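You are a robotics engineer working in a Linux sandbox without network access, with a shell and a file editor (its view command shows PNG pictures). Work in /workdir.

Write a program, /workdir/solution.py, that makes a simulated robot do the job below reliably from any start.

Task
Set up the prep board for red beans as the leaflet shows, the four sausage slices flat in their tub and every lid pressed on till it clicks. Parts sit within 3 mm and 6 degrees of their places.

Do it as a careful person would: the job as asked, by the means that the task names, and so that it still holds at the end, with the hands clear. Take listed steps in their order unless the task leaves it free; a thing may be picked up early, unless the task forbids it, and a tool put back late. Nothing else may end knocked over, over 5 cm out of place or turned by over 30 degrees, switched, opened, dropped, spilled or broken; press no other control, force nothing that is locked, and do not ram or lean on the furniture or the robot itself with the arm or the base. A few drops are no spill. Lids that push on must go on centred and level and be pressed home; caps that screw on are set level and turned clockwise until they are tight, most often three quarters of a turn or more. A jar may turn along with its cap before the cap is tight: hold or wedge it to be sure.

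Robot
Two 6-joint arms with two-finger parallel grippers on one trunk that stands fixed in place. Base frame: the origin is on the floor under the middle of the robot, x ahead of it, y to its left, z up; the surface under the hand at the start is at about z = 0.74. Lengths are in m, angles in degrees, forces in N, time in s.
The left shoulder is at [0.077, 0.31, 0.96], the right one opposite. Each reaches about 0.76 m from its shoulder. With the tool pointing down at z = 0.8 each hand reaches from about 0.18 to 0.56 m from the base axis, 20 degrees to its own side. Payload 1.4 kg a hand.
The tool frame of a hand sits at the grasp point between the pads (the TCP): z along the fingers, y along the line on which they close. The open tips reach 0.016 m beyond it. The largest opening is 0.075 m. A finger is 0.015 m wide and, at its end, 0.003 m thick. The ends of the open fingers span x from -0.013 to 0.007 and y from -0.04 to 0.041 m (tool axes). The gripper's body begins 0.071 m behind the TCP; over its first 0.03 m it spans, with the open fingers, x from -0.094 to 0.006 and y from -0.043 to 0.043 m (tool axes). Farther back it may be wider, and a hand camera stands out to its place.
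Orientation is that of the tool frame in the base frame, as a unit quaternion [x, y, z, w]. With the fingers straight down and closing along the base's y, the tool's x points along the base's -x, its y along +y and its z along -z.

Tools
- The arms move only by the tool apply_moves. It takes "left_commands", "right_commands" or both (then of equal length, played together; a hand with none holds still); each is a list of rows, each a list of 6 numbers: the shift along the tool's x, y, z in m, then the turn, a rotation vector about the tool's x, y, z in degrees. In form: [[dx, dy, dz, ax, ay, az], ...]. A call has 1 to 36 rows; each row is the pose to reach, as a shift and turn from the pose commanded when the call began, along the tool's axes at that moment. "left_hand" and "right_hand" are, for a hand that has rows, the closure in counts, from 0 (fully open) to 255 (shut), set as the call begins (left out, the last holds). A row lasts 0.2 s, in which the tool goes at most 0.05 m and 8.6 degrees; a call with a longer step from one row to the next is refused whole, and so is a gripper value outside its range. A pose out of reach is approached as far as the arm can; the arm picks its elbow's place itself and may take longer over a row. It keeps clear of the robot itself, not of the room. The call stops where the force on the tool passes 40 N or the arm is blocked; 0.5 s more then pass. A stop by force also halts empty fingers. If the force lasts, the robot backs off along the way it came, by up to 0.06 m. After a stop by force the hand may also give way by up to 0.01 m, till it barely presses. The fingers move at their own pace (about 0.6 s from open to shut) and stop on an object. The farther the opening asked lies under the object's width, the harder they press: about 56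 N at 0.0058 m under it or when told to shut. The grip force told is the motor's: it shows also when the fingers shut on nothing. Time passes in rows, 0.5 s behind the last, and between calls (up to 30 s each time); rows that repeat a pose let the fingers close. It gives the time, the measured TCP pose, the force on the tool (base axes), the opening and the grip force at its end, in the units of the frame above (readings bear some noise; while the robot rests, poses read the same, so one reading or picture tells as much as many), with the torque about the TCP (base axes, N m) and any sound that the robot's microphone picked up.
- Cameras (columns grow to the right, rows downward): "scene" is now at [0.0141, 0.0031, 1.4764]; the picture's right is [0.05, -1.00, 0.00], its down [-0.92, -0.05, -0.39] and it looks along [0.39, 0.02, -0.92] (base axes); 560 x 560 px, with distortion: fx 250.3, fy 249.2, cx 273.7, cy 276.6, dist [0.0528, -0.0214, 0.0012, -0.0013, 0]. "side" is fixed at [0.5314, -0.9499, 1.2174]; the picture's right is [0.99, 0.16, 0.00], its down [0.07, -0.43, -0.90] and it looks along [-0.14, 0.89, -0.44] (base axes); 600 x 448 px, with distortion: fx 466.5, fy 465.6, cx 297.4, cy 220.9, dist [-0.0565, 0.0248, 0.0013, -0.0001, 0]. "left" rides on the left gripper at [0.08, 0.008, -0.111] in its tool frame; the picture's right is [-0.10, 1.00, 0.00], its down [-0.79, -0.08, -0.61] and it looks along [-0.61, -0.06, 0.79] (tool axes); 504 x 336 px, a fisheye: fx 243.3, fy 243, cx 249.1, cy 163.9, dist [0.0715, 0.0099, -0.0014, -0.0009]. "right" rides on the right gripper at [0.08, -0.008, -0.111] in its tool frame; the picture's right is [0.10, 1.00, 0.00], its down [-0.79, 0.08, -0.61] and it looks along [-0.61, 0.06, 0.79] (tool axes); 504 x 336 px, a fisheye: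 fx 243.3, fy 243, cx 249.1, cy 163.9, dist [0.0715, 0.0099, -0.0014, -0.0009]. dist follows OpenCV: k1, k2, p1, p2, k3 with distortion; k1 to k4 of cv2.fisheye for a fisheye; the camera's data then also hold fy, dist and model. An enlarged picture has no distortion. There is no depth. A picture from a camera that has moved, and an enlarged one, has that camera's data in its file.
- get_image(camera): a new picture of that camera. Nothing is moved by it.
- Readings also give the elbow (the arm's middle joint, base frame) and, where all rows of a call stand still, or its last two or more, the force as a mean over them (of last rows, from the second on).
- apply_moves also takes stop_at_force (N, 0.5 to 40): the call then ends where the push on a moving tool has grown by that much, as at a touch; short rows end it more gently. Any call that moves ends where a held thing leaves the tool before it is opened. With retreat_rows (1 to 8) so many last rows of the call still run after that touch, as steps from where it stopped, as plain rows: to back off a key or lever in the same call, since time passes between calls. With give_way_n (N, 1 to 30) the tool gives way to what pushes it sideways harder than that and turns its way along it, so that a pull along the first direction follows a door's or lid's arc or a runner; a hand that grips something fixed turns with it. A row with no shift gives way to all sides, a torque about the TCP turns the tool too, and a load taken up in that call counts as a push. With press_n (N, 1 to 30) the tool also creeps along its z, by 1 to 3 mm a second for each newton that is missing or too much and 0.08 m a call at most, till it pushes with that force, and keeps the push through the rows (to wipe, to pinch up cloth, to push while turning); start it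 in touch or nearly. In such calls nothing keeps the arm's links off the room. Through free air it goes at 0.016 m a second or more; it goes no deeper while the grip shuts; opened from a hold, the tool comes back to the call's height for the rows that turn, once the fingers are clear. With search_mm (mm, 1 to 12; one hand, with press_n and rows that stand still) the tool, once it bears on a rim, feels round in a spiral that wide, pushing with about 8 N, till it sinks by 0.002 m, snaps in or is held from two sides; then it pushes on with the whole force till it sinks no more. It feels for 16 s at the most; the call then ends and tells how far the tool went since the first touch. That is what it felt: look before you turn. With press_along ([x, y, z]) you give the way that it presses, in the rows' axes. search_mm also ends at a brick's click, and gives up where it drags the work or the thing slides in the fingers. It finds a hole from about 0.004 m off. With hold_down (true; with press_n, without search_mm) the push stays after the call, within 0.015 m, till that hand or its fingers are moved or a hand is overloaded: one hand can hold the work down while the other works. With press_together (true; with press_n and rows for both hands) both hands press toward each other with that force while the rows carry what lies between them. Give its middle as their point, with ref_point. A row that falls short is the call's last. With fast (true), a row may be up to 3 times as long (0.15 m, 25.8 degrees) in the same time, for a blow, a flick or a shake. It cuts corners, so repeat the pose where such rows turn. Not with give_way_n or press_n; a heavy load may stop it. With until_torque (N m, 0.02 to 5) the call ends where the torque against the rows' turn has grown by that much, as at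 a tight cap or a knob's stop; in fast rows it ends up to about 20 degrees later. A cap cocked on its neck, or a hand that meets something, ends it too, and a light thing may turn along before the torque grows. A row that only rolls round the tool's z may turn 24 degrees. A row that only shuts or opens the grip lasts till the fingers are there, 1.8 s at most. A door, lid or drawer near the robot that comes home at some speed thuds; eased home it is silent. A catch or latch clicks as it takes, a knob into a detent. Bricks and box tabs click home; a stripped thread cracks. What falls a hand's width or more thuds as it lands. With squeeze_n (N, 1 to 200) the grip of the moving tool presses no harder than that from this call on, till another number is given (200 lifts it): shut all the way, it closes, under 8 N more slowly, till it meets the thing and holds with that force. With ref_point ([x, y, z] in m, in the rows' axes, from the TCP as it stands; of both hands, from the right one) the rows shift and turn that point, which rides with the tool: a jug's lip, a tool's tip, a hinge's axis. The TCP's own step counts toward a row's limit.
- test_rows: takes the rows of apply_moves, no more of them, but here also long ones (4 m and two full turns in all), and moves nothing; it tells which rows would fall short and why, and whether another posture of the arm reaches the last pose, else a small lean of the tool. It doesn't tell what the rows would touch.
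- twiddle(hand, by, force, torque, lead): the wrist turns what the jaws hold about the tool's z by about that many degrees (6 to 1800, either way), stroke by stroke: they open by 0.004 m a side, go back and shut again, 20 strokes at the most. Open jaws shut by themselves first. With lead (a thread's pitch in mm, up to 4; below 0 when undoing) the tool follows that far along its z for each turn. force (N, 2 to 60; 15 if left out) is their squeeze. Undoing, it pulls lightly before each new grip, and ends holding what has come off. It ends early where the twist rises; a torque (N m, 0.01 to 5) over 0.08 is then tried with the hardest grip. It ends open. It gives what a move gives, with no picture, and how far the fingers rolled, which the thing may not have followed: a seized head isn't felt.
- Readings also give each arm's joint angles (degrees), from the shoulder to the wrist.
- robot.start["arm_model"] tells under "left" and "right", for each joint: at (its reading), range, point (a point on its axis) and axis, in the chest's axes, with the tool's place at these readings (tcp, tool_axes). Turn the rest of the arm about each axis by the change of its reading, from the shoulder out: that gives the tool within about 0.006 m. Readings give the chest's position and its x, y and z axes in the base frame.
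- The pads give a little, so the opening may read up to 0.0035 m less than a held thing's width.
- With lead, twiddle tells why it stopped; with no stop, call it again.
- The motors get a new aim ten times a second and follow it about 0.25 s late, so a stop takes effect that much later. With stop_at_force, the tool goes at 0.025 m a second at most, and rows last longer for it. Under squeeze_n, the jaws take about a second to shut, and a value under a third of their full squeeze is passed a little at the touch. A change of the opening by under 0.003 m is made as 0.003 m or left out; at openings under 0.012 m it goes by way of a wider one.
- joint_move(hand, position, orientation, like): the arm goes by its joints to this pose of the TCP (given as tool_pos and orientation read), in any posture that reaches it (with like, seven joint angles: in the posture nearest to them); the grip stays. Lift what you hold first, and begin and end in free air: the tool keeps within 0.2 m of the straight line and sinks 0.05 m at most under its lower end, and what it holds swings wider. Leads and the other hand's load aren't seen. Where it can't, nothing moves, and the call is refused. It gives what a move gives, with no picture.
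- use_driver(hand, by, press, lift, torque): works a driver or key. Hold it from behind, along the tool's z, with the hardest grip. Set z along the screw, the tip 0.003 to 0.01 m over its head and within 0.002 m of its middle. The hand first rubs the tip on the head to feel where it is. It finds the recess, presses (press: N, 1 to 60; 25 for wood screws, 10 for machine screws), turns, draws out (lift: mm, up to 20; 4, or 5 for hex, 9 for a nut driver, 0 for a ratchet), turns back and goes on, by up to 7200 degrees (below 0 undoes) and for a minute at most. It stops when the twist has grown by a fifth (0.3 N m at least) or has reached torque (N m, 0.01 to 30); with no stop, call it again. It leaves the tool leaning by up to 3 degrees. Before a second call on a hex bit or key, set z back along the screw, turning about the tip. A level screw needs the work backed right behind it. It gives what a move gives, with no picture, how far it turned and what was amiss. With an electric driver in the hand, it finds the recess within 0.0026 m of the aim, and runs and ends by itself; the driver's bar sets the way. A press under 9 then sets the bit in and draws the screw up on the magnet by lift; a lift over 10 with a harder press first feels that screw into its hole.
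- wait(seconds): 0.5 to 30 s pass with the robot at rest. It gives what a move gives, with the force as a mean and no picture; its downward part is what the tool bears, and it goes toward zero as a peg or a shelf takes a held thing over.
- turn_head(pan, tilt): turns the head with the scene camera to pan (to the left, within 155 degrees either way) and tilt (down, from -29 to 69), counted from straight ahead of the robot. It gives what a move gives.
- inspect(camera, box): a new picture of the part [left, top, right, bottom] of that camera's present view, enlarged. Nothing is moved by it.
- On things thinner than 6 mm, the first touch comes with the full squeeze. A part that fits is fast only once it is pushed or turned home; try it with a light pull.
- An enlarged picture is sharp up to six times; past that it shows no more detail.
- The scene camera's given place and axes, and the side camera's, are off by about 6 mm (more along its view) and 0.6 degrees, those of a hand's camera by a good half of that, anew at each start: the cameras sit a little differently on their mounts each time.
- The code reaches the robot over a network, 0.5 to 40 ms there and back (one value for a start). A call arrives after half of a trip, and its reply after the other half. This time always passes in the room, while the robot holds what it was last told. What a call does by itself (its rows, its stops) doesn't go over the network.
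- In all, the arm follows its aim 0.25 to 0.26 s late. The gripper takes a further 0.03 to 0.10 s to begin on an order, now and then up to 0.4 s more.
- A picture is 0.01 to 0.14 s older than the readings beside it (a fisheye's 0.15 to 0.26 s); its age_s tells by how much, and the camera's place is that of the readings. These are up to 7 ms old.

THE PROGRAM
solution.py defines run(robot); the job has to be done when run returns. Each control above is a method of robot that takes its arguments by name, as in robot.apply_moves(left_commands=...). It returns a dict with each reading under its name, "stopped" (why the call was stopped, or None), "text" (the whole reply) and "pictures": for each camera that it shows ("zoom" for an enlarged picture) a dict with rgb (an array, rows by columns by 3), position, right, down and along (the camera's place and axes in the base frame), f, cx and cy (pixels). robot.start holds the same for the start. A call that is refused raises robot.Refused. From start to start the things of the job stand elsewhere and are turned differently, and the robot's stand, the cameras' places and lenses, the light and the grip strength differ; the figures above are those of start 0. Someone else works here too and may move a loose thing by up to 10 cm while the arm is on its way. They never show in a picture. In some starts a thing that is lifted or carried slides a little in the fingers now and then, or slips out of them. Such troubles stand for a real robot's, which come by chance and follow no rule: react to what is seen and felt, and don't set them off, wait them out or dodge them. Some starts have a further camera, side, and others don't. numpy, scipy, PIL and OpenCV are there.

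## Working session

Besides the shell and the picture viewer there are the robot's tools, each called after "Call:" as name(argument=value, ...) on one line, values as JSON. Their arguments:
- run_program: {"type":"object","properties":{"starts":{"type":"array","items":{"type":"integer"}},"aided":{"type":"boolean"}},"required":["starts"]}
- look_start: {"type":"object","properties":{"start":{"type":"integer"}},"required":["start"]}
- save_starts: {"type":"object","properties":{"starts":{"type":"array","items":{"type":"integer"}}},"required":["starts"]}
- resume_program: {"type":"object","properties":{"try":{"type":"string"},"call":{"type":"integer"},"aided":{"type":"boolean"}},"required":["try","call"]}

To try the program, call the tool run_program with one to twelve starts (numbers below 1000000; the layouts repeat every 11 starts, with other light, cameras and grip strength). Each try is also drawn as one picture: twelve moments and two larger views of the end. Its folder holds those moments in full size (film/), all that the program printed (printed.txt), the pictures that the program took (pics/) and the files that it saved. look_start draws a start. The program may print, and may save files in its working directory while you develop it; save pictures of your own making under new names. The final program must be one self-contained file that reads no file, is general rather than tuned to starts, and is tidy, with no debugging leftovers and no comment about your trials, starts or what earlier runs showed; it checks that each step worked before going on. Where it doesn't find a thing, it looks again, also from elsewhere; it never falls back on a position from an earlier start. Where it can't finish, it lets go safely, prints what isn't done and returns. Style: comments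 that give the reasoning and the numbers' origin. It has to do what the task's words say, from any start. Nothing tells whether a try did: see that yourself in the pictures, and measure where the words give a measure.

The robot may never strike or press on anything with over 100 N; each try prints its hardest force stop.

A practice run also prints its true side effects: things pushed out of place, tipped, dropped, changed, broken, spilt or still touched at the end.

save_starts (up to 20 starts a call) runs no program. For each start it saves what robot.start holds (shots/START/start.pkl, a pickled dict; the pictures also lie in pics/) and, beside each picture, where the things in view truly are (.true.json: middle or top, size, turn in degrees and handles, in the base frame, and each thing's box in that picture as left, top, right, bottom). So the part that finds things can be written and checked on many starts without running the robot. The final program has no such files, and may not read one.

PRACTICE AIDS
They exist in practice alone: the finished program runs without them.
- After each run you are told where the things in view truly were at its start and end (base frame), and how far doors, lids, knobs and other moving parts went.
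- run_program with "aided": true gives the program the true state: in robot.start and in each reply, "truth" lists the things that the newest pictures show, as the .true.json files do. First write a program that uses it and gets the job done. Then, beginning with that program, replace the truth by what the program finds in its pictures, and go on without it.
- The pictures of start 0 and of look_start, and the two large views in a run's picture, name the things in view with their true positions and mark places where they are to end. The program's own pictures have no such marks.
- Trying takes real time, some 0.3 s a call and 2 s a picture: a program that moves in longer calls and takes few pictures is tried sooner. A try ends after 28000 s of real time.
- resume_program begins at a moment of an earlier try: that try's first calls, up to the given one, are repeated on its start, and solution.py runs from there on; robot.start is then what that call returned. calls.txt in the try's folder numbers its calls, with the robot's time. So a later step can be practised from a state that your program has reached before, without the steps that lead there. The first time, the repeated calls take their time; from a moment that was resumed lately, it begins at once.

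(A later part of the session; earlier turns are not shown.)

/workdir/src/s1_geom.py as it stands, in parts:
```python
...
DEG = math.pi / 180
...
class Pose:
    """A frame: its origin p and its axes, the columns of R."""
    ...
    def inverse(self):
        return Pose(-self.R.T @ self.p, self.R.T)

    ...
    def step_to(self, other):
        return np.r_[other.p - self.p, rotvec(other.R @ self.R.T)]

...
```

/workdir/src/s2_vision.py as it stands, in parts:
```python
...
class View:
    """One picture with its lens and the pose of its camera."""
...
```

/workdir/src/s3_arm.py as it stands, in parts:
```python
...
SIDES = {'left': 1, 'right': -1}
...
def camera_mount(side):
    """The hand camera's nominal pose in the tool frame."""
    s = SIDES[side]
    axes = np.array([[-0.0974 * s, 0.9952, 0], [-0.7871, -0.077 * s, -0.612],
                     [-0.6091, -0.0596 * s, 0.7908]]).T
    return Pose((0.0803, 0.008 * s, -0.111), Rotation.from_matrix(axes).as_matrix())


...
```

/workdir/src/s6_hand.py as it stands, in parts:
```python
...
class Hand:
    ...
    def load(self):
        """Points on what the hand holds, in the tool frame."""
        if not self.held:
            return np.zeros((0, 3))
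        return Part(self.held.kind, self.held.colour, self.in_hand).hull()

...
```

```bash
cd /workdir; cat src/s7_job.py; cat dev/hooks.py dev/x3.py dev/mk.sh
```

```text
# ---------------------------------------------------------------------------
# The job
# ---------------------------------------------------------------------------

# Soft food dents from 7 N on; the plastic parts weigh under 1 N.
SQUEEZE = {'tub': 15, 'jar': 15, 'lid': 15, 'slice': 4}


class Job:

    def __init__(self, robot):
        self.robot = robot
        self.scene = Scene()
        self.hands = [Hand(robot, side) for side in SIDES]
        self.out = None

    # --- Getting about -----------------------------------------------------

    def travel(self, hand, goal, opening=None):
        """Brings a hand above goal, the other one out of its way first."""
        if self.out not in (None, hand):
            self.park()
        self.out = hand
        route = plan_route(hand, goal, Room(self.scene, [hand.held]))
        if not route:
            raise Trouble(f'the {hand.side} hand has no free way to {goal.p.round(3)}')
        here = hand.pose
        if route[0].p[2] > here.p[2] + 0.002:
            # Slowly out of the narrow first, and the fingers move only once they are clear.
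            rise = [here.shifted(UP * min(h, route[0].p[2] - here.p[2])) for h in (0.004, 0.01, 0.02, 0.04, 1)]
            if hand.follow([pose.shifted(hand.lead) for pose in rise], rest=0):
                raise Trouble(f'the {hand.side} hand was stopped while rising')
        hand.lead = np.zeros(3)
        if hand.follow(route[1:], rest=2, opening=opening):
            raise Trouble(f'the {hand.side} hand was stopped on its way')

    def park(self):
        if self.out:
            self.travel(self.out, parked(self.out.side))
            self.out = None

    # --- Looking -----------------------------------------------------------

    def head_view(self):
        robot = self.robot
        whole = View(robot.get_image(camera='scene')['pictures']['scene'])
        pictures = []
        for y in (0.41, 0, -0.41):
            corners = whole.project(np.array([(x, y + dy, z) for x, z in ((0.22, TABLE_Z), (0.83, 0.8))
                                              for dy in (-0.27, 0.27)]))
            box = [int(v) for v in np.r_[corners.min(0), corners.max(0)]]
            pictures.append(robot.inspect(camera='scene', box=box)['pictures']['zoom'])
        return whole, stitch(pictures)

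    def first_survey(self):
        scene = self.scene
        for hand in self.hands:
            hand.send(joint_sweep(hand.side, hand.reading, parked(hand.side)), FULL_OPENING)
        self.robot.turn_head(pan=0, tilt=58)
        self.robot.wait(seconds=0.5)
        whole, view = self.head_view()
        table = table_tone(view)
        scene.board, scene.leaflet, scene.wall = find_board(view, table), find_leaflet(view, table), find_wall(whole)
        scene.search(view)

    def survey(self):
        self.park()
        scene = self.scene
        _, view = self.head_view()
        for part in scene.parts:
            if part in self.done:
                continue
            before = part.pose
            fit = Fit(view, {part: on_table(0.006)}, scene.things, reach=0.8 * DEG)
            part.pose = before if fit.support[part] > 0.4 else None
        scene.search(view)

    def calibrate(self, hand):
        mirror = SIDES[hand.side]
        for azimuth, distance, z, turn, tilt in ((-35, 0.40, 0.93, 0, 15), (-30, 0.42, 0.90, 40, 10), (-15, 0.48, 0.90, -25, 35)):
            point = arm_base(hand.side) * (1, 1, 0) + rot_z(azimuth * mirror * DEG) @ (distance, 0, z)
            self.travel(hand, Pose(point, tool_axes((azimuth + turn) * mirror * DEG, tilt * DEG)))
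            hand.see_fingers(hand.picture(hand.pose.p, 100))
            hand.place_view(hand.picture(), self.scene, np.r_[point[:2], TABLE_Z])

    def look(self, hand, point, half=140):
        view = hand.picture(point, half) if half else hand.picture()
        fit = hand.place_view(view, self.scene, point)
        if hand.held and hand.see_held(view, self.scene) < 0.2:
            raise Trouble(f'the {hand.held} is not seen in the fingers')
        return fit

    # --- Handling ----------------------------------------------------------

    def take(self, stance, part):
        hand, opening = stance.hand, approach_opening(part)
        self.travel(hand, stance.tool(part.pose.p), opening)
        above = UP * (GRASP_DEPTH[part.kind] + 0.012)
        for half in (0, 140, 140, 140):
            fit = self.look(hand, part.middle, half)
            if not fit or fit.support[part] < 0.4:
                raise Trouble(f'the {part} is not where it was')
            hover = stance.tool(part.pose.p).shifted(above)
            near = norm(hover.p - hand.pose.p) < 0.004
            hand.settle(hover)
            if half and near:
                break
        grasp = hover.shifted(-above)
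        hand.follow([grasp.shifted(hand.lead)], 0.005, stop_at_force=8)
        if hand.pose.p[2] > grasp.p[2] + 0.004:
            raise Trouble(f'the fingers did not get down round the {part}')
        hand.grip(0, 7, squeeze_n=SQUEEZE[part.kind])
        if abs(hand.opening - 2 * part.radius) > 0.005:
            hand.grip(opening)
            raise Trouble(f'the fingers did not close on the {part}')
        hand.held, hand.in_hand = part, hand.pose.inverse() @ part.pose
        hand.in_hand.p[1] = 0

    def line_up(self, stance, aim, height, tolerance):
        """Brings the held part level to this height over aim(), which pictures refine."""
        hand, part = stance.hand, stance.hand.held
        axes = stance.tool(aim()).R
        self.travel(hand, hand.carrying(axes, aim()))
        self.look(hand, aim() + UP * height, 0)
        for _ in range(4):
            hand.settle(hand.carrying(axes, aim() + UP * height))
            self.look(hand, aim() + UP * height)
            if norm((part.pose.p - aim())[:2]) < tolerance and part.pose.lean < 1.5 * DEG:
                break
        else:
            hand.settle(hand.carrying(axes, aim() + UP * height))
        return hand.carrying(axes, aim())

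    def let_go(self, hand, opening):
        part = hand.held
        hand.grip(opening)
        part.pose = Pose((hand.pose @ hand.in_hand).p)
        hand.held = None

    def set_down(self, stance):
        hand, part = stance.hand, stance.hand.held
        down = self.line_up(stance, lambda: stance.foot, 0.012, 0.01)
        hand.follow([down.shifted(hand.lead - 0.001 * UP)], CREEP, stop_at_force=5)
        self.let_go(hand, approach_opening(part))
        part.pose.p[2], part.doubt = TABLE_Z, on_table(0.003)

    def seat(self, stance):
        hand, part, board = stance.hand, stance.hand.held, self.scene.board
        down = self.line_up(stance, lambda: board.seat(part), Board.DEPTH + 0.006, 0.0006)
        hand.follow([down.shifted(hand.lead - 0.001 * UP)], CREEP, stop_at_force=8)
        self.let_go(hand, release_opening(part))
        part.pose, part.doubt = Pose(board.seat(part)), on_table(0.0006)

    def fill_in(self, stance):
        hand, part, tub = stance.hand, stance.hand.held, self.scene.tubs[3]
        down = self.line_up(stance, lambda: tub.top, 0.005, 0.0008)
        tips = down.world([(x, y, TIP) for x in (-0.0045, 0.007) for y in (-0.02, 0.02)])[:, 2].min()
        hand.settle(down.shifted(UP * (tub.top[2] + 0.0015 - tips)))
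        self.let_go(hand, release_opening(part))
        part.pose, part.doubt = Pose(tub.pose.p + UP * 0.003), FIXED

    def bring(self, part, goal, finish, host=None):
        for _ in range(8):
            try:
                move = plan_move(self.hands, self.scene, part, goal, host)
                if not move:
                    return
                pick, put = move
                self.take(pick, part)
                if put.foot is goal:
                    finish(put)
                    self.done.append(part)
                    return
                self.set_down(put)
            except Trouble as trouble:
                print(trouble)
                if any(hand.held for hand in self.hands):
                    raise
                self.survey()
import pickle,time as _time
np.set_printoptions(precision=4,suppress=True,linewidth=200)
MM=np.array([1e3,1e3,1e3,1/DEG,1/DEG,1/DEG])
LOG=open('log.txt','w'); REC=[]; N=[0]; VIEWS=[]
def log(*a): print(f'[{N[0]}]',*a,file=LOG,flush=True)
def r1(v,k=1): return np.round(np.asarray(v,float),k).tolist()
class Spy:
    def __init__(s,robot): s._r=robot; s.start=robot.start; s.Refused=robot.Refused
    def __getattr__(s,n):
        f=getattr(s._r,n)
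        def g(**k):
            r=f(**k); N[0]+=1
            if 'truth' in r and r['truth']: TRUTH[:]=r['truth']
            return r
        return g
TRUTH=[]
def save(view,things,others,name,scale=1.5):
    im=cv2.resize(view.rgb,None,fx=scale,fy=scale,interpolation=cv2.INTER_CUBIC)[...,::-1].copy()
    tr=Trace(view,things,others); f,c,v=tr.measure(2.0)
    for u,ff,cc,vv in zip(tr.pixels,f,c,v):
        if vv: cv2.circle(im,tuple((((u+.5)*scale-.5)*8).astype(int)),8,(255,255,0) if cc>.2 and abs(ff)<1.2 else (255,0,255),-1,shift=3)
    cv2.putText(im,name,(5,20),0,.7,(0,0,255),2); cv2.imwrite(name+'.jpg',im)
def wrapm(cls,name,after=None,before=None):
    f=getattr(cls,name)
    def g(self,*a,**k):
        if before: before(self,*a,**k)
        r=f(self,*a,**k)
        if after: after(self,r,*a,**k)
        return r
    setattr(cls,name,g)
def _send(h,r,commands,opening=None,**k):
    rp=h.reply; extra=[l for l in rp['text'].split('\n') if l.split(':')[0].strip() not in rp and 'truth' not in l[:12] and not l.startswith('head')]
    log(f"  {h.side[0]} send n={len(commands)} t={rp['time']} {k or ''} op={opening} z={h.pose.p[2]:.4f} err={r1((commands[-1] if commands else h.command).step_to(h.reading)*MM)} F={r1(h.force)} w={h.opening} g={rp[h.side+'_grip_force']}",r or '',*[e[:200] for e in extra],*[f'{k}={rp[k]}' for k in rp if 'sound' in k or 'heard' in k])
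    if commands: REC.append((N[0],h.side,commands[-1].p,commands[-1].R,h.reading.p,h.reading.R,h.force,rp[h.side+'_ft_torque'],rp[h.side+'_joint angles'],r))
wrapm(Hand,'send',_send)
def _pv(h,f,view,scene,point):
    log('  view',None if f is None else (round(float(f.overall),2),f.points_on_edge),'corr',r1(h.calibration.expected.step_to(view.pose)*MM),'' if f is None else {str(t):round(float(f.support[t]),2) for t in f.things if f.seen[t]>.4 and (f.support[t]<.5 or norm(t.pose.p-point)<.045)})
    if not h.held: save(view,[t for t in scene.things if t.kind!='leaflet'],scene.things,f'v{N[0]:04d}')
wrapm(Hand,'place_view',_pv)
def _sh0(h,view,scene): h._ih=h.in_hand
def _sh(h,r,view,scene):
    log('  held',h.held,round(float(r),2),'change',r1(h._ih.step_to(h.in_hand)*MM),'lean',round(h.held.pose.lean/DEG,1),'foot',h.held.pose.p)
    save(view,[t for t in scene.things if t.kind!='leaflet'],scene.things,f'v{N[0]:04d}')
wrapm(Hand,'see_held',_sh,_sh0)
wrapm(Hand,'see_fingers',lambda h,r,v:log('  fingers',r,r1(camera_mount(h.side).step_to(h.mount)*MM)))
def desc(st): return f"{st.hand.side} tilt {round(st.hold.tilt/DEG)} bite {st.hold.bite*1e3:.0f} rel {round(wrap(st.heading-bearing(st.hand.side,st.foot)[0])/DEG)} at {st.foot} r={bearing(st.hand.side,st.foot)[1]:.3f} cost {st.cost:.1f}"
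for _n in ('take','set_down','seat','fill_in','put_on','press'):
    if hasattr(Job,_n): wrapm(Job,_n,None,lambda j,st,*a,_n=_n,**k:log(_n.upper(),*a,desc(st) if isinstance(st,Stance) else st))
for _n in ('survey','first_survey'):
    wrapm(Job,_n,lambda j,r,*a,_n=_n,**k:log(_n.upper(),len(j.scene.parts),'missing',[str(p) for p in j.scene.all_parts if p.pose is None]))
def dump(j):
    pickle.dump(REC,open('rec.pkl','wb'))
def run(robot):
    j=Job(Spy(robot)); j.done=[]; sc=j.scene
    try:
        j.first_survey()
        for h in j.hands[::-1]: j.calibrate(h)
        for p in sc.tubs: j.bring(p,sc.board.seat(p),j.seat)
        for p in sc.slices: j.bring(p,sc.tubs[3].top-UP*.003,j.fill_in,sc.tubs[3])
        def put_on(stance):
            hand,part=stance.hand,stance.hand.held; tub=sc.tubs[sc.lids.index(part)]
            down=j.line_up(stance,lambda:tub.top,.005,.0006)
            for d in np.arange(0,.03,.002):
                hand.follow([down.shifted(hand.lead-UP*d)],CREEP); log('   depth',round((tub.top[2]-(hand.pose@hand.in_hand).p[2])*1e3,1))
                if hand.force[2]>28: break
            j.look(hand,tub.top)
            hand.follow([hand.pose],CREEP)
            j.let_go(hand,FULL_OPENING); part.doubt=spread(.002,2*DEG)
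            j.travel(hand,hand.pose); j.look(hand,tub.top); log('lid foot rel. rim',r1((part.pose.p-tub.top)*1e3),part.pose.lean/DEG)
        for i in (3,2): j.bring(sc.lids[i],sc.tubs[i].top-UP*.012,put_on,sc.tubs[i])
        j.park()
    finally: dump(j)
#!/bin/bash
cd /workdir/dev && cat "$@" > ../solution.py
```

View /workdir/start0/pics/000_scene.png

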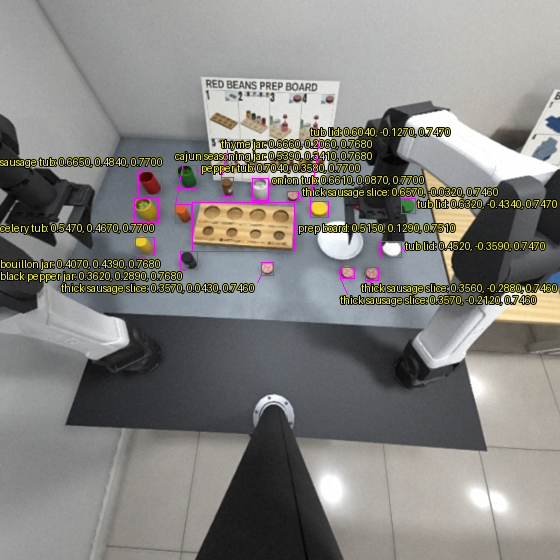

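```bash
cd /workdir; ls runs; cut -c1-230 runs/010_start7/log.txt | sed -n 20,110p
```

```text
002_start0
003_start0
004_start3
005_start0
006_start0
006_start1
006_start10
006_start2
006_start3
006_start4
006_start5
006_start6
006_start7
006_start8
006_start9
007_start2
008_start2
009_start7
010_start7
011_start7
012_start7
[25]   l send n=9 t=38.0 {'pace': 0.035, 'rest': 2} op=None z=0.9015 err=[0.7, 1.7, 1.5, 0.2, 0.0, 0.5] F=[-0.7, 0.0, -0.2] w=0.0751 g=0.0 
[26]   fingers True [-1.4, -2.1, -1.8, 0.0, -0.1, 0.1]
[27]   view (0.85, 914) corr [-0.5, 3.7, 1.9, 0.2, -0.4, -0.0] {'white tub': 0.49}
[27] TAKE yellow tub left tilt 42 bite 2 rel -10 at [0.6845 0.2329 0.74  ] r=0.628 cost 1.0
[28]   l send n=6 t=41.7 {'pace': 0.035, 'rest': 2} op=0.072 z=0.8509 err=[1.6, 0.2, 2.4, -0.2, -0.8, -0.3] F=[-3.5, -0.4, -0.5] w=0.0722 g=0.0 
[29]   view (0.83, 146) corr [-1.8, 0.7, 0.9, 0.0, -0.1, 0.1] {'yellow tub': 0.8}
[30]   l send n=1 t=43.3 {'pace': 0.01} op=None z=0.8307 err=[-0.8, -0.5, 2.1, -0.2, -0.2, -0.3] F=[-0.2, 0.1, -0.1] w=0.0722 g=0.0 
[31]   l send n=1 t=44.2 {'pace': 0.01} op=None z=0.8276 err=[-0.5, -0.3, 0.7, -0.2, -0.2, -0.3] F=[-3.2, 1.1, 0.0] w=0.0722 g=0.0 
[32]   l send n=1 t=45.2 {'pace': 0.01} op=None z=0.8285 err=[0.0, -0.4, 0.8, -0.1, -0.3, -0.2] F=[-3.0, 0.2, -0.4] w=0.0722 g=0.1 
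[33]   view (0.81, 108) corr [0.2, -0.3, -2.6, -0.2, -0.2, -0.0] {'yellow tub': 0.79}
[34]   l send n=1 t=46.4 {'pace': 0.01} op=None z=0.8276 err=[0.9, -1.0, -0.2, -0.1, -0.2, -0.3] F=[-1.8, 0.6, -0.2] w=0.0722 g=0.1 
[35]   l send n=1 t=47.3 {'pace': 0.01} op=None z=0.8266 err=[-0.6, -1.2, -1.9, -0.0, 0.2, -0.3] F=[-0.1, 0.4, -0.3] w=0.0722 g=0.0 
[36]   l send n=1 t=48.2 {'pace': 0.01} op=None z=0.8324 err=[1.3, -1.4, 2.3, -0.1, -0.4, -0.3] F=[-3.4, 0.0, 0.3] w=0.0722 g=0.1 
[37]   l send n=1 t=50.6 {'pace': 0.005, 'stop_at_force': 8} op=None z=0.7975 err=[-0.7, -1.2, 2.5, -0.1, 0.1, -0.4] F=[-0.2, 0.1, 0.7] w=0.0722 g=0.1 
[38]   l send n=0 t=53.9 {'rest': 7, 'squeeze_n': 15} op=0 z=0.7947 err=[-0.3, 0.2, -0.3, -0.1, 0.1, -0.1] F=[0.8, 0.2, -0.2] w=0.0529 g=15.9 
[38] SEAT left tilt 42 bite 2 rel 0 at [0.547  0.0176 0.748 ] r=0.563 cost 2.1
[39]   l send n=5 t=55.7 {'pace': 0.035, 'rest': 0} op=None z=0.8816 err=[-1.1, -1.9, -3.6, 0.0, 0.4, -0.0] F=[-0.4, 0.1, -1.4] w=0.0529 g=15.9 
[40]   l send n=8 t=58.2 {'pace': 0.035, 'rest': 2} op=None z=0.8811 err=[-1.6, 1.4, -5.7, 0.3, 0.9, -0.6] F=[1.7, -1.3, 0.0] w=0.0529 g=15.7 
[41]   view (0.86, 513) corr [-0.6, 0.7, -1.1, 0.5, 0.5, -0.4] {}
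[41]   held yellow tub 0.97 change [-2.5, -0.0, -0.0, -0.2, 0.7, 0.2] lean 2.3 foot [0.5423 0.0191 0.8252]
[42]   l send n=1 t=60.6 {'pace': 0.01} op=None z=0.8204 err=[-2.5, 1.4, -0.6, 0.5, 0.5, -0.5] F=[0.3, 0.5, 0.1] w=0.0529 g=15.5 
[43]   l send n=1 t=61.6 {'pace': 0.01} op=None z=0.8200 err=[-2.1, 0.1, -1.4, 0.3, 0.2, -0.4] F=[-1.1, 0.9, -1.3] w=0.0529 g=16.1 
[44]   l send n=1 t=62.5 {'pace': 0.01} op=None z=0.8202 err=[-1.7, -0.0, -2.0, 0.3, 0.2, -0.4] F=[0.0, 0.3, -0.6] w=0.0529 g=15.5 
[45]   view (0.82, 229) corr [1.0, -1.2, -0.5, -0.1, 0.0, -0.0] {}
[45]   held yellow tub 0.87 change [-0.2, 0.2, -0.5, -0.2, -0.3, 0.2] lean 0.2 foot [0.5462 0.0169 0.7672]
[46]   l send n=1 t=63.7 {'pace': 0.01} op=None z=0.8186 err=[-1.7, 0.4, -3.7, 0.4, 0.3, -0.2] F=[-0.2, -0.1, -1.4] w=0.0529 g=16.1 
[47]   l send n=1 t=64.7 {'pace': 0.01} op=None z=0.8199 err=[-1.9, 0.0, -3.9, 0.4, 0.2, -0.2] F=[0.8, -0.4, -0.7] w=0.0529 g=15.6 
[48]   l send n=1 t=65.6 {'pace': 0.01} op=None z=0.8206 err=[-1.9, -0.4, -3.7, 0.4, 0.3, -0.2] F=[-0.9, -0.2, -1.4] w=0.0529 g=15.8 
[49]   view (0.8, 225) corr [0.2, -0.1, -0.1, 0.0, 0.0, 0.0] {}
[49]   held yellow tub 0.87 change [-0.1, 0.0, 0.0, -0.0, -0.1, 0.0] lean 0.5 foot [0.5451 0.0176 0.7673]
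[50]   l send n=1 t=66.8 {'pace': 0.01} op=None z=0.8200 err=[-2.4, -0.1, -4.2, 0.6, 0.4, -0.2] F=[1.3, -1.2, -1.1] w=0.0529 g=15.2 
[51]   l send n=1 t=67.7 {'pace': 0.01} op=None z=0.8202 err=[-2.8, 0.2, -4.3, 0.6, 0.4, -0.2] F=[0.9, -0.9, -0.9] w=0.0529 g=15.8 
[52]   l send n=1 t=68.7 {'pace': 0.01} op=None z=0.8216 err=[-1.9, 0.3, -3.2, 0.4, 0.3, -0.2] F=[-0.6, -0.4, -0.7] w=0.0529 g=15.8 
[53]   view (0.81, 234) corr [-0.0, -0.2, 0.1, -0.0, 0.0, -0.0] {}
[53]   held yellow tub 0.88 change [0.0, -0.0, -0.0, 0.0, -0.0, -0.0] lean 0.5 foot [0.5454 0.0182 0.7686]
[54]   l send n=1 t=69.8 {'pace': 0.01} op=None z=0.8212 err=[-2.3, 0.0, -2.7, 0.5, 0.3, -0.2] F=[0.9, -0.9, -1.2] w=0.0529 g=15.5 
[55]   l send n=1 t=70.8 {'pace': 0.01} op=None z=0.8207 err=[-2.1, 0.8, -2.6, 0.5, 0.4, -0.1] F=[2.0, -0.6, -1.1] w=0.0529 g=15.8 
[56]   l send n=1 t=71.7 {'pace': 0.01} op=None z=0.8204 err=[-2.3, 0.8, -2.7, 0.5, 0.4, -0.1] F=[-1.3, -0.4, -0.7] w=0.0529 g=15.4 
[57]   view (0.8, 228) corr [0.2, 0.1, 0.2, -0.0, -0.0, 0.0] {}
[57]   held yellow tub 0.87 change [-0.0, 0.0, 0.1, -0.0, -0.0, 0.0] lean 0.6 foot [0.5448 0.0185 0.7678]
[58]   l send n=1 t=73.0 {'pace': 0.01} op=None z=0.8208 err=[-2.0, 1.0, -2.4, 0.5, 0.4, -0.1] F=[0.1, 0.1, -1.5] w=0.0529 g=15.4 
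[59]   l send n=1 t=73.9 {'pace': 0.01} op=None z=0.8205 err=[-2.1, 0.6, -2.4, 0.6, 0.4, -0.2] F=[-0.3, 0.5, -0.2] w=0.0529 g=15.8 
[60]   l send n=1 t=76.0 {'pace': 0.003, 'stop_at_force': 8} op=None z=0.8036 err=[0.7, -1.5, 1.7, 0.0, -0.4, -0.2] F=[1.0, -0.5, 0.4] w=0.0529 g=15.6 
[61]   l send n=0 t=77.7 {'rest': 4} op=0.063 z=0.8031 err=[0.9, -0.6, 1.2, -0.1, -0.2, -0.2] F=[-0.7, 1.2, 1.0] w=0.0629 g=0.1 
[61] TAKE green tub left tilt 0 bite 0 rel 0 at [0.3845 0.3324 0.74  ] r=0.326 cost 0.1
[62]   l send n=5 t=80.8 {'pace': 0.035, 'rest': 0} op=None z=0.8494 err=[0.8, -0.6, -2.1, 0.0, -0.0, -0.1] F=[0.7, -0.1, -1.0] w=0.0629 g=0.1 
[63]   l send n=12 t=84.4 {'pace': 0.035, 'rest': 2} op=0.072 z=0.8465 err=[3.0, -0.5, -1.5, -0.1, -0.1, -0.2] F=[1.0, -0.4, -0.1] w=0.0718 g=0.0 
[64]   view (0.81, 521) corr [-0.2, -0.6, 3.4, -0.4, 0.1, 0.1] {'green tub': 0.72}
[65]   l send n=1 t=86.0 {'pace': 0.01} op=None z=0.8278 err=[0.8, -1.5, -0.2, -0.3, 0.0, -0.3] F=[0.0, -0.9, 1.4] w=0.0718 g=0.2 
[66]   l send n=1 t=87.0 {'pace': 0.01} op=None z=0.8272 err=[0.0, -1.5, -1.0, -0.3, 0.2, -0.2] F=[0.8, -0.9, 0.8] w=0.0718 g=0.0 
[67]   l send n=1 t=87.9 {'pace': 0.01} op=None z=0.8274 err=[-0.3, -1.3, -1.4, -0.3, 0.2, -0.1] F=[-0.4, -1.3, -0.4] w=0.0718 g=0.1 
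[68]   view (0.74, 140) corr [-0.5, -1.1, -0.5, -0.0, -0.1, -0.0] {'green tub': 0.72}
[69]   l send n=1 t=89.1 {'pace': 0.01} op=None z=0.8284 err=[0.8, -1.0, -0.8, -0.1, -0.2, 0.0] F=[0.3, -0.7, 0.0] w=0.0718 g=0.1 
[70]   l send n=1 t=90.1 {'pace': 0.01} op=None z=0.8284 err=[0.5, -1.0, -0.5, -0.1, 0.1, 0.0] F=[1.7, -0.3, -0.6] w=0.0718 g=0.0 
[71]   l send n=1 t=92.2 {'pace': 0.005, 'stop_at_force': 8} op=None z=0.7988 err=[-0.0, -0.8, 1.9, -0.1, -0.0, 0.0] F=[0.0, 0.1, -0.4] w=0.0718 g=0.1 
[72]   l send n=0 t=95.4 {'rest': 7, 'squeeze_n': 15} op=0 z=0.7983 err=[-0.3, -0.1, 1.4, 0.0, -0.0, 0.1] F=[0.3, -0.4, 2.6] w=0.0533 g=12.0 
[72] SEAT left tilt 0 bite 0 rel -110 at [0.4677 0.0072 0.748 ] r=0.502 cost 0.8
[73]   l send n=5 t=97.1 {'pace': 0.035, 'rest': 0} op=None z=0.8878 err=[-2.2, 0.1, -3.4, 0.0, -0.0, 0.2] F=[0.5, 0.3, -1.4] w=0.0533 g=11.5 
[74]   l send n=24 t=102.8 {'pace': 0.035, 'rest': 2} op=None z=0.8895 err=[0.5, -2.2, -0.7, -0.3, -0.3, 0.3] F=[-2.4, 1.2, -0.5] w=0.0533 g=11.6 
[75]   view (0.87, 715) corr [0.2, -3.3, -1.6, 0.0, -0.1, -0.1] {}
[75]   held green tub 0.65 change [-1.5, -0.0, 0.8, -0.2, 0.9, 0.0] lean 1.1 foot [0.4658 0.0001 0.8285]
[76]   l send n=1 t=105.3 {'pace': 0.01} op=None z=0.8260 err=[-0.4, 1.9, -1.1, 0.3, 0.1, 0.2] F=[1.1, -1.4, -0.6] w=0.0533 g=11.4 
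[77]   l send n=1 t=106.2 {'pace': 0.01} op=None z=0.8277 err=[0.7, 0.9, -0.2, 0.1, -0.3, 0.2] F=[-1.9, 1.2, -0.3] w=0.0533 g=11.8 
[78]   l send n=1 t=107.2 {'pace': 0.01} op=None z=0.8257 err=[-0.3, 1.7, -1.6, 0.3, -0.0, 0.1] F=[0.9, -1.6, -0.3] w=0.0533 g=12.1 
[79]   view (0.85, 232) corr [-0.1, 0.5, -0.4, -0.1, -0.1, -0.0] {'yellow tub': 0.48}
[79]   held green tub 0.48 change [4.5, 1.3, -4.1, -0.6, 2.1, 0.0] lean 2.2 foot [0.4697 0.0097 0.7702]
[80]   l send n=1 t=108.4 {'pace': 0.01} op=None z=0.8246 err=[0.1, 1.3, 0.2, 0.4, -0.2, 0.4] F=[-3.9, 3.0, -1.0] w=0.0533 g=11.6 
[81]   l send n=1 t=109.3 {'pace': 0.01} op=None z=0.8239 err=[-0.2, 1.2, 0.7, 0.3, -0.1, 0.3] F=[0.1, -0.2, 0.0] w=0.0533 g=11.0 
[82]   l send n=1 t=110.3 {'pace': 0.01} op=None z=0.8224 err=[-0.0, 0.3, -0.1, 0.3, -0.1, 0.3] F=[-1.3, 2.1, -0.9] w=0.0533 g=11.2 
[83]   view (0.8, 212) corr [-0.0, -0.2, 0.6, -0.1, -0.0, -0.0] {'yellow tub': 0.48}
[83]   held green tub 0.56 change [6.0, 0.4, -3.9, -0.1, 3.2, 0.0] lean 3.5 foot [0.4719 0.0086 0.7713]
[84]   l send n=1 t=111.5 {'pace': 0.01} op=None z=0.8204 err=[-0.2, 0.3, 0.7, 0.3, -0.4, 0.2] F=[-2.3, 2.2, -1.1] w=0.0533 g=11.8 
[85]   l send n=1 t=112.5 {'pace': 0.01} op=None z=0.8204 err=[-0.4, 0.2, 1.2, 0.4, -0.5, 0.2] F=[-2.6, 0.9, -0.6] w=0.0533 g=11.6 
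[86]   l send n=1 t=113.4 {'pace': 0.01} op=None z=0.8192 err=[0.2, -0.4, 0.5, 0.4, -0.5, 0.3] F=[-2.6, 2.1, -0.5] w=0.0533 g=11.3 
[87]   view (0.82, 199) corr [-0.1, -0.4, 0.4, -0.0, -0.1, -0.0] {'yellow tub': 0.47}
[87]   held green tub 0.56 change [5.3, 0.3, -3.9, 0.3, 2.6, -0.0] lean 3.3 foot [0.4725 0.0086 0.7708]
[88]   l send n=1 t=114.7 {'pace': 0.01} op=None z=0.8174 err=[1.6, 0.7, 1.1, 0.2, -0.3, 0.1] F=[-2.4, 1.8, -0.8] w=0.0533 g=12.2 
[89]   l send n=1 t=115.6 {'pace': 0.01} op=None z=0.8171 err=[1.6, 0.2, 1.1, 0.2, -0.3, -0.0] F=[-0.3, 0.5, 0.4] w=0.0533 g=11.4 
[90]   l send n=1 t=116.5 {'pace': 0.01} op=None z=0.8172 err=[1.7, -0.1, 1.4, 0.2, -0.3, -0.0] F=[3.0, -2.1, 2.1] w=0.0533 g=11.6 
[91]   view (0.84, 210) corr [0.8, 1.2, 0.0, 0.1, -0.0, 0.1] {'yellow tub': 0.49}
[91]   held green tub 0.44 change [3.9, 1.1, -3.9, -0.0, 1.5, 0.0] lean 1.8 foot [0.472  0.0091 0.7712]
[92]   l send n=1 t=117.9 {'pace': 0.01} op=None z=0.8167 err=[5.1, 1.9, 4.2, 0.6, -1.7, -0.1] F=[1.6, -1.2, 5.5] w=0.0533 g=11.7 
[93]   l send n=1 t=118.9 {'pace': 0.01} op=None z=0.8152 err=[5.9, 0.8, 4.9, 0.2, -1.7, -0.2] F=[2.6, -1.8, 6.7] w=0.0529 g=11.0 
[94]   l send n=1 t=119.8 {'pace': 0.01} op=None z=0.8150 err=[6.8, 0.6, 5.8, 0.3, -1.9, -0.2] F=[2.6, -1.9, 9.5] w=0.0529 g=10.9 
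[95]   l send n=1 t=121.8 {'pace': 0.003, 'stop_at_force': 8} op=None z=0.8068 err=[8.2, 0.6, 19.5, 0.1, -2.4, -0.1] F=[-1.2, 0.8, -0.2] w=0.0533 g=11.8 stopped in row 7 (left hand): the force on the tool changed by as much as was
[96]   l send n=0 t=123.4 {'rest': 4} op=0.063 z=0.8070 err=[0.9, 0.0, 0.2, 0.1, 0.1, 0.1] F=[-2.6, 1.2, 0.7] w=0.0633 g=0.1 
[96] TAKE white tub right tilt 24 bite 1 rel 0 at [ 0.5471 -0.1485  0.74  ] r=0.510 cost 0.3
[97]   l send n=5 t=126.6 {'pace': 0.035, 'rest': 0} op=None z=0.8408 err=[0.6, -0.4, -3.1, 0.1, 0.3, -0.3] F=[0.4, -0.2, -0.5] w=0.0633 g=0.0 
[98]   l send n=27 t=133.0 {'pace': 0.035, 'rest': 2} op=None z=1.3080 err=[0.9, 0.5, -2.0, 0.1, 0.7, -0.3] F=[0.5, 0.5, 0.5] w=0.0633 g=0.0 
[99]   r send n=15 t=136.9 {'pace': 0.035, 'rest': 2} op=0.072 z=0.8502 err=[1.9, -0.4, 0.6, 0.1, -0.5, 0.1] F=[-2.3, -0.2, 0.0] w=0.0722 g=0.1 
[100]   view (0.72, 581) corr [-2.3, -2.2, -1.7, 0.2, -0.1, -0.1] {'yellow tub': 0.4, 'green tub': 0.08, 'white tub': 0.93, 'brown jar': 0.48}
```

```bash
cd /workdir; cat dev/x4.py; cat dev/lib.py; cat runs/012*/log.txt | cut -c1-220 | tail -50
```

```text
import time
def run(robot):
    h=Hand(robot,'left'); out=[]
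    def rec(tag,n=12,dt=.12):
        L=[]
        for i in range(n):
            r=robot.get_image(camera='left'); v=View(r['pictures']['left']); T=v.stated@camera_mount('left').inverse()
            L.append((r.get('time',0),h.command.step_to(T)*MM)); time.sleep(dt)
        log(tag,list(r.keys()))
        for k in (0,1,2,4): log('   ','xyz b'[k],' '.join(f'{l[1][k]:5.1f}' for l in L))
        for i in range(3):
            r=robot.wait(seconds=1); h.read(r); log('    wait',r['time'],r1(h.command.step_to(h.reading)*MM),r['left_joint angles'],h.force)
    P=Pose((.62,.36,.88),tool_axes(5*DEG,29*DEG))
    h.follow(sweep('left',h.pose,P),rest=1); rec('arrive',16,.12)
    P=P.shifted(-UP*.02); h.follow([P],.02); rec('down20 fast')
    P=P.shifted(UP*.003); h.follow([P],.02); rec('up3')
    P=P.shifted(-UP*.003); h.follow([P],.02); rec('down3')
    P=P.shifted((0,.002,0)); h.follow([P],.02); rec('side2')
    P=P.shifted(-UP*.02); h.follow([P],.003); rec('down20 slow')
    log(robot.test_rows(left_commands=[[0,0,0,0,0,0]]).keys())
import glob,pickle,json,sys,time
for _f in sorted(glob.glob('/workdir/src/s*.py')): exec(compile(open(_f).read(),_f,'exec'))
np.set_printoptions(precision=4,suppress=True,linewidth=200)
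NAMES={'celery tub':('tub','yellow'),'pepper tub':('tub','green'),'onion tub':('tub','white'),'sausage tub':('tub','red'),'cajun seasoning jar':('jar','orange'),'black pepper jar':('jar','black'),'bouillon jar':('jar','yellow'),'thyme jar':('jar','brown'),'thick sausage slice':('slice','meat')}
def truth_things(s):
    T={}
    for f in glob.glob(f'/workdir/shots/{s}/pics/*.true.json'):
        for t in json.load(open(f))['things']: T[(t['name'],tuple(t['centre']))]=t
    out=[]
    for t in T.values():
        c=np.array(t['centre'])
        if t['name']=='prep board': out.insert(0,Board(Pose(c+[0,0,.011],rot_z(t['yaw']*DEG))))
        elif t['name'] in NAMES: out.append(Part(*NAMES[t['name']],Pose(c-[0,0,t['size'][2]/2])))
    return out
def draw(view,things,others=None,scale=2,reach=2.0):
    im=cv2.resize((view.rgb*(0.6+0.4*view.usable[...,None])).astype(np.uint8),None,fx=scale,fy=scale,interpolation=cv2.INTER_CUBIC)[...,::-1].copy()
    tr=Trace(view,things,others or things); f,c,v=tr.measure(reach)
    for u,ff,cc,vv in zip(tr.pixels,f,c,v):
        if vv: cv2.circle(im,tuple((((u+.5)*scale-.5)*8).astype(int)),8,(255,255,0) if cc>.2 and abs(ff)<1.2 else (255,0,255),-1,shift=3)
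    return im
def grid(ims,cols,name):
    h=max(i.shape[0] for i in ims); w=max(i.shape[1] for i in ims); o=np.zeros((h*((len(ims)-1)//cols+1),w*cols,3),np.uint8)
    for k,i in enumerate(ims): o[k//cols*h:k//cols*h+i.shape[0],k%cols*w:k%cols*w+i.shape[1]]=i
    cv2.imwrite(f'/workdir/pics/{name}.png',o)
[0]     b   0.0   0.1   0.1   0.1   0.1   0.1   0.1   0.1   0.1   0.1   0.1   0.1   0.1   0.1   0.1   0.1
[0]     wait 7.0 [-0.3, -1.3, 0.4, -0.0, 0.1, -0.3] [-6.1, 53.7, 0.0, 51.1, 46.3, 89.3, -1.3] [ 1.4 -0.5  0.5]
[0]     wait 8.5 [-0.3, -1.3, 0.3, -0.0, 0.1, -0.3] [-6.1, 53.7, 0.0, 51.1, 46.3, 89.3, -1.3] [1.  0.4 1.1]
[0]     wait 10.1 [-0.3, -1.3, 0.3, -0.0, 0.1, -0.3] [-6.1, 53.7, 0.0, 51.1, 46.3, 89.3, -1.3] [ 1.6  1.6 -0.6]
[0]   l send n=1 t=11.2 {'pace': 0.02} op=None z=0.8625 err=[0.2, -0.4, 2.5, -0.0, -0.1, -0.3] F=[0.5, -0.7, 1.2] w=0.0751 g=0.0 
[0] down20 fast ['stopped', 'text', 'taken', 'pictures']
[0]     x  -1.8  -1.8  -1.8  -1.8  -1.8  -1.8  -1.8  -1.8  -1.8  -1.8  -1.8  -1.8
[0]     y  -0.4  -0.4  -0.4  -0.4  -0.4  -0.4  -0.4  -0.4  -0.4  -0.4  -0.4  -0.4
[0]     z   2.0   1.9   1.9   1.9   1.9   1.9   1.9   1.9   1.8   1.8   1.8   1.8
[0]     b  -0.0  -0.0  -0.0  -0.0  -0.0  -0.0  -0.0  -0.0  -0.0  -0.0  -0.0  -0.0
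[0]     wait 14.6 [0.0, -0.4, 2.1, -0.0, 0.0, -0.3] [-6.2, 54.1, 0.0, 54.6, 42.4, 89.3, -1.3] [ 0.7 -0.2  0.4]
[0]     wait 16.1 [-0.2, -0.7, 1.6, -0.0, 0.0, -0.3] [-6.2, 54.1, 0.0, 54.6, 42.4, 89.3, -1.3] [0.3 0.1 0.9]
[0]     wait 17.6 [-0.2, -0.7, 1.5, -0.0, 0.0, -0.3] [-6.2, 54.1, 0.0, 54.6, 42.4, 89.3, -1.3] [ 0.   0.  -0.1]
[0]   l send n=1 t=18.6 {'pace': 0.02} op=None z=0.8636 err=[1.1, -0.5, 0.6, -0.0, -0.3, -0.3] F=[1.5, 0.5, 1.1] w=0.0751 g=0.0 
[0] up3 ['stopped', 'text', 'taken', 'pictures']
[0]     x  -0.8  -0.8  -0.8  -0.9  -0.9  -0.9  -0.9  -0.9  -0.9  -0.9  -0.9  -0.9
[0]     y  -0.2  -0.2  -0.2  -0.2  -0.2  -0.2  -0.2  -0.2  -0.2  -0.2  -0.2  -0.2
[0]     z   0.3   0.3   0.3   0.3   0.3   0.3   0.3   0.3   0.3   0.3   0.3   0.3
[0]     b  -0.3  -0.3  -0.3  -0.2  -0.2  -0.2  -0.2  -0.2  -0.2  -0.2  -0.2  -0.2
[0]     wait 22.0 [1.0, -0.5, 0.4, -0.0, -0.2, -0.3] [-6.2, 54.1, 0.0, 54.3, 42.4, 89.3, -1.3] [ 0.7 -0.4  0.4]
[0]     wait 23.5 [0.9, -0.5, 0.4, -0.0, -0.2, -0.3] [-6.2, 54.1, 0.0, 54.3, 42.4, 89.3, -1.2] [ 0.  -0.6 -0.4]
[0]     wait 25.0 [0.9, -0.5, 0.3, -0.0, -0.2, -0.3] [-6.2, 54.1, 0.0, 54.3, 42.4, 89.3, -1.2] [0.2 0.6 0.6]
[0]   l send n=1 t=26.0 {'pace': 0.02} op=None z=0.8622 err=[0.6, -0.4, 2.2, -0.0, -0.1, -0.3] F=[-1.3, 0.0, 0.6] w=0.0751 g=0.1 
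[0] down3 ['stopped', 'text', 'taken', 'pictures']
[0]     x  -1.2  -1.2  -1.2  -1.2  -1.2  -1.2  -1.2  -1.2  -1.2  -1.2  -1.2  -1.2
[0]     y  -0.3  -0.3  -0.3  -0.3  -0.3  -0.3  -0.3  -0.3  -0.3  -0.2  -0.2  -0.2
[0]     z   1.7   1.7   1.7   1.6   1.6   1.5   1.5   1.5   1.5   1.5   1.5   1.5
[0]     b  -0.1  -0.1  -0.1  -0.1  -0.1  -0.1  -0.1  -0.1  -0.1  -0.1  -0.1  -0.1
[0]     wait 29.4 [0.5, -0.4, 1.9, -0.0, -0.1, -0.3] [-6.2, 54.2, 0.0, 54.4, 42.3, 89.3, -1.2] [-0.8  0.1  0.7]
[0]     wait 30.9 [0.4, -0.4, 1.8, -0.0, -0.1, -0.3] [-6.2, 54.2, 0.0, 54.4, 42.3, 89.3, -1.2] [-0.1 -0.3  0.4]
[0]     wait 32.4 [0.4, -0.4, 1.7, -0.0, -0.1, -0.3] [-6.2, 54.2, 0.0, 54.4, 42.3, 89.3, -1.2] [-0.9  0.1  0.5]
[0]   l send n=1 t=33.4 {'pace': 0.02} op=None z=0.8612 err=[0.4, -0.5, 1.2, 0.0, -0.1, -0.1] F=[-1.5, 0.2, 0.6] w=0.0751 g=0.0 
[0] side2 ['stopped', 'text', 'taken', 'pictures']
[0]     x  -1.6  -1.6  -1.6  -1.6  -1.8  -1.8  -1.8  -1.9  -1.9  -1.9  -1.9  -1.9
[0]     y  -0.4  -0.4  -0.4  -0.6  -0.6  -0.5  -0.5  -0.5  -0.5  -0.5  -0.5  -0.5
[0]     z   1.0   1.0   1.0   1.1   0.8   0.6   0.6   0.6   0.6   0.6   0.6   0.6
[0]     b  -0.0  -0.0  -0.0  -0.1  -0.0   0.0   0.0   0.0   0.0   0.0   0.0   0.0
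[0]     wait 36.8 [-0.0, -0.6, 0.7, 0.0, 0.0, -0.1] [-6.3, 54.2, 0.0, 54.5, 42.3, 89.3, -1.3] [0.  0.1 0.6]
[0]     wait 38.3 [-0.0, -0.5, 0.7, 0.0, 0.0, -0.1] [-6.3, 54.2, 0.0, 54.5, 42.3, 89.3, -1.3] [0.4 0.4 0.4]
[0]     wait 39.8 [-0.0, -0.8, 0.7, 0.0, 0.0, -0.1] [-6.3, 54.2, 0.0, 54.5, 42.3, 89.3, -1.3] [0.5 0.4 0.2]
[0]   l send n=1 t=42.0 {'pace': 0.003} op=None z=0.8419 err=[-0.8, -0.8, 1.9, 0.0, 0.0, -0.1] F=[0.4, -0.3, 0.0] w=0.0751 g=0.0 
[0] down20 slow ['stopped', 'text', 'taken', 'pictures']
[0]     x  -2.5  -2.5  -2.5  -2.5  -2.5  -2.5  -2.5  -2.5  -2.5  -2.5  -2.5  -2.5
[0]     y  -0.7  -0.7  -0.7  -0.6  -0.6  -0.6  -0.6  -0.6  -0.6  -0.6  -0.6  -0.6
[0]     z   1.5   1.5   1.5   1.5   1.5   1.5   1.4   1.4   1.4   1.4   1.4   1.4
[0]     b   0.0   0.0   0.0   0.0   0.0   0.0   0.0   0.0   0.0   0.0   0.0   0.0
[0]     wait 45.3 [-1.0, -0.7, 1.6, 0.0, 0.0, -0.1] [-6.4, 54.7, 0.0, 58.0, 38.3, 89.3, -1.3] [0.6 0.6 0.1]
[0]     wait 46.9 [-1.0, -0.7, 1.4, 0.0, 0.0, -0.1] [-6.4, 54.7, 0.0, 58.1, 38.3, 89.3, -1.3] [-0.2 -0.7  0.3]
[0]     wait 48.4 [-0.9, -0.5, 1.3, 0.0, 0.2, -0.1] [-6.4, 54.7, 0.0, 58.1, 38.3, 89.3, -1.3] [-0.3 -0.2  0. ]
[0] dict_keys(['stopped', 'text', 'every row is in reach', 'pictures'])
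```

```bash
cd /workdir/dev; cat > a17.py <<'E'
from lib import *
MM=np.array([1e3,1e3,1e3,1/DEG,1/DEG,1/DEG])
for s in range(20):
    st=pickle.load(open(f'/workdir/shots/{s}/start.pkl','rb'))
    o=[]
    for side in SIDES:
        rd=Pose(st[f'{side}_tool_pos'], Rotation.from_quat(st[f'{side}_orientation']).as_matrix())
        v=View(st['pictures'][side])
        o.append((camera_mount(side).step_to(rd.inverse()@v.stated)*MM).round(1))
    print(s,*o)
d=pickle.load(open('/workdir/runs/004_start3/out.pkl','rb'))
print(type(d), d.keys() if isinstance(d,dict) else (len(d),type(d[0]), d[0].keys() if isinstance(d[0],dict) else [type(x) for x in d[0]]))
E
python3 a17.py; ls ../runs/010_start7 | head -30; head -c 1500 ../runs/010_start7/calls.txt
```

```text
0 [-1.1  1.1 -0.3 -0.1  0.   0.1] [ 0.3 -0.1 -0.1 -0.1 -0.   0. ]
1 [ 1.5 -0.4 -0.3  0.  -0.   0.1] [-0.3 -0.1 -0.1  0.1 -0.   0.1]
2 [-1.3  0.7  0.   0.1 -0.  -0.2] [ 0.6 -0.  -0.1 -0.1  0.  -0.1]
3 [-0.3  1.2 -0.3 -0.   0.   0. ] [ 0.3 -0.2 -0.  -0.  -0.1  0.1]
4 [ 0.4  1.7 -0.1  0.1 -0.1  0.1] [ 0.2 -0.5  0.1  0.   0.   0. ]
5 [-1.6  0.7 -0.2  0.   0.   0.1] [ 0.8 -0.3 -0.   0.1 -0.1 -0.1]
6 [-0.6  1.2  0.1 -0.  -0.2  0.1] [ 0.3  0.1 -0.1  0.  -0.1  0.1]
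7 [ 1.9  0.4  0.3  0.  -0.   0.1] [-0.4 -0.1  0.   0.1  0.   0.1]
8 [-0.6  1.2 -0.1 -0.1  0.   0.1] [ 0.4 -0.4  0.2 -0.1  0.   0.1]
9 [ 1.3 -0.4  0.1  0.   0.1  0.1] [ 0.   0.1 -0.3  0.   0.   0.1]
10 [ 1.2 -1.2 -0.   0.1  0.1 -0.1] [-0.2  0.3  0.2 -0.   0.  -0. ]
11 [ 0.1 -1.5  0.1 -0.1 -0.   0. ] [ 0.5  0.6  0.1 -0.1 -0.1 -0. ]
12 [ 0.7 -1.4  0.  -0.1 -0.   0.1] [-0.2  0.6 -0.2 -0.   0.1  0. ]
13 [ 1.3 -0.8 -0.  -0.1 -0.  -0. ] [-0.5  0.4 -0.   0.1  0.1 -0. ]
14 [ 1.1  1.1 -0.2 -0.   0.   0. ] [-0.1 -0.2  0.2 -0.   0.1  0. ]
15 [ 0.   1.2  0.2 -0.  -0.1  0. ] [-0.1 -0.1 -0.2 -0.   0.   0. ]
16 [ 1.3  0.1  0.1  0.1 -0.  -0.1] [-0.1  0.2  0.2  0.1 -0.1 -0.1]
17 [-0.6  1.3 -0.1  0.   0.1  0.1] [ 0.4 -0.1 -0.2  0.  -0.  -0. ]
18 [ 0.2 -1.5  0.3 -0.2  0.   0. ] [ 0.1  0.6  0.  -0.   0.1  0.1]
19 [-0.4 -1.9 -0.  -0.  -0.1  0.1] [ 0.2  0.4  0.  -0.1 -0.1  0.1]
<class 'tuple'> (2, <class 'dict'>, dict_keys(['name', 'centre', 'size', 'yaw', 'tilt', 'foot_top_z']))
calls.txt
film
film.png
log.txt
pics
printed.txt
rec.pkl
solution.py
v0011.jpg
v0014.jpg
v0017.jpg
v0021.jpg
v0024.jpg
v0027.jpg
v0029.jpg
v0033.jpg
v0041.jpg
v0045.jpg
v0049.jpg
v0053.jpg
v0057.jpg
v0064.jpg
v0068.jpg
v0075.jpg
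v0079.jpg
v0083.jpg
v0087.jpg
v0091.jpg
v0100.jpg
v0104.jpg
1 4.8 s apply_moves
2 7.9 s apply_moves
3 9.0 s turn_head
4 10.0 s wait
5 10.1 s get_image
6 10.1 s inspect
7 10.2 s inspect
8 10.2 s inspect
9 17.9 s apply_moves
10 17.9 s inspect
11 18.0 s get_image
12 20.9 s apply_moves
13 20.9 s inspect
14 21.0 s get_image
15 24.1 s apply_moves
16 24.1 s inspect
17 24.1 s get_image
18 28.2 s apply_moves
19 31.9 s apply_moves
20 32.0 s inspect
21 32.0 s get_image
22 34.9 s apply_moves
23 34.9 s inspect
24 35.0 s get_image
25 38.0 s apply_moves
26 38.1 s inspect
27 38.1 s get_image
28 41.7 s apply_moves
29 41.7 s get_image
30 43.3 s apply_moves
31 44.2 s apply_moves
32 45.2 s apply_moves
33 45.2 s inspect
34 46.4 s apply_moves
35 47.3 s apply_moves
36 48.2 s apply_moves
37 50.6 s apply_moves
38 53.9 s apply_moves
39 55.7 s apply_moves
40 58.2 s apply_moves
41 58.3 s get_image
42 60.6 s apply_moves
43 61.6 s apply_moves
44 62.5 s apply_moves
45 62.5 s inspect
46 63.7 s apply_moves
47 64.7 s apply_moves
48 65.6 s apply_moves
49 65.6 s inspect
50 66.8 s apply_moves
51 67.7 s apply_moves
52 68.7 s apply_moves
53 68.7 s inspect
54 69.8 s apply_moves
55 70.8 s apply_moves
56 71.7 s apply_moves
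57 71.8 s inspect
58 73.0 s apply_moves
59 73.9 s apply_moves
60 76.0 s apply_moves
61 77.7 s apply_moves
62 80.8 s apply_moves
63 84.4 s apply_moves
64 84.4 s get_image
65 86.0 s apply_moves
66 87.0 s apply_moves
67 87.9 s apply_moves
68 88.0 s inspect
69 89.1 s apply_moves
70 90.1 s apply_moves
71 92.2 s apply_moves
72 95.4 s apply_moves
73 97.1 s apply_m
```

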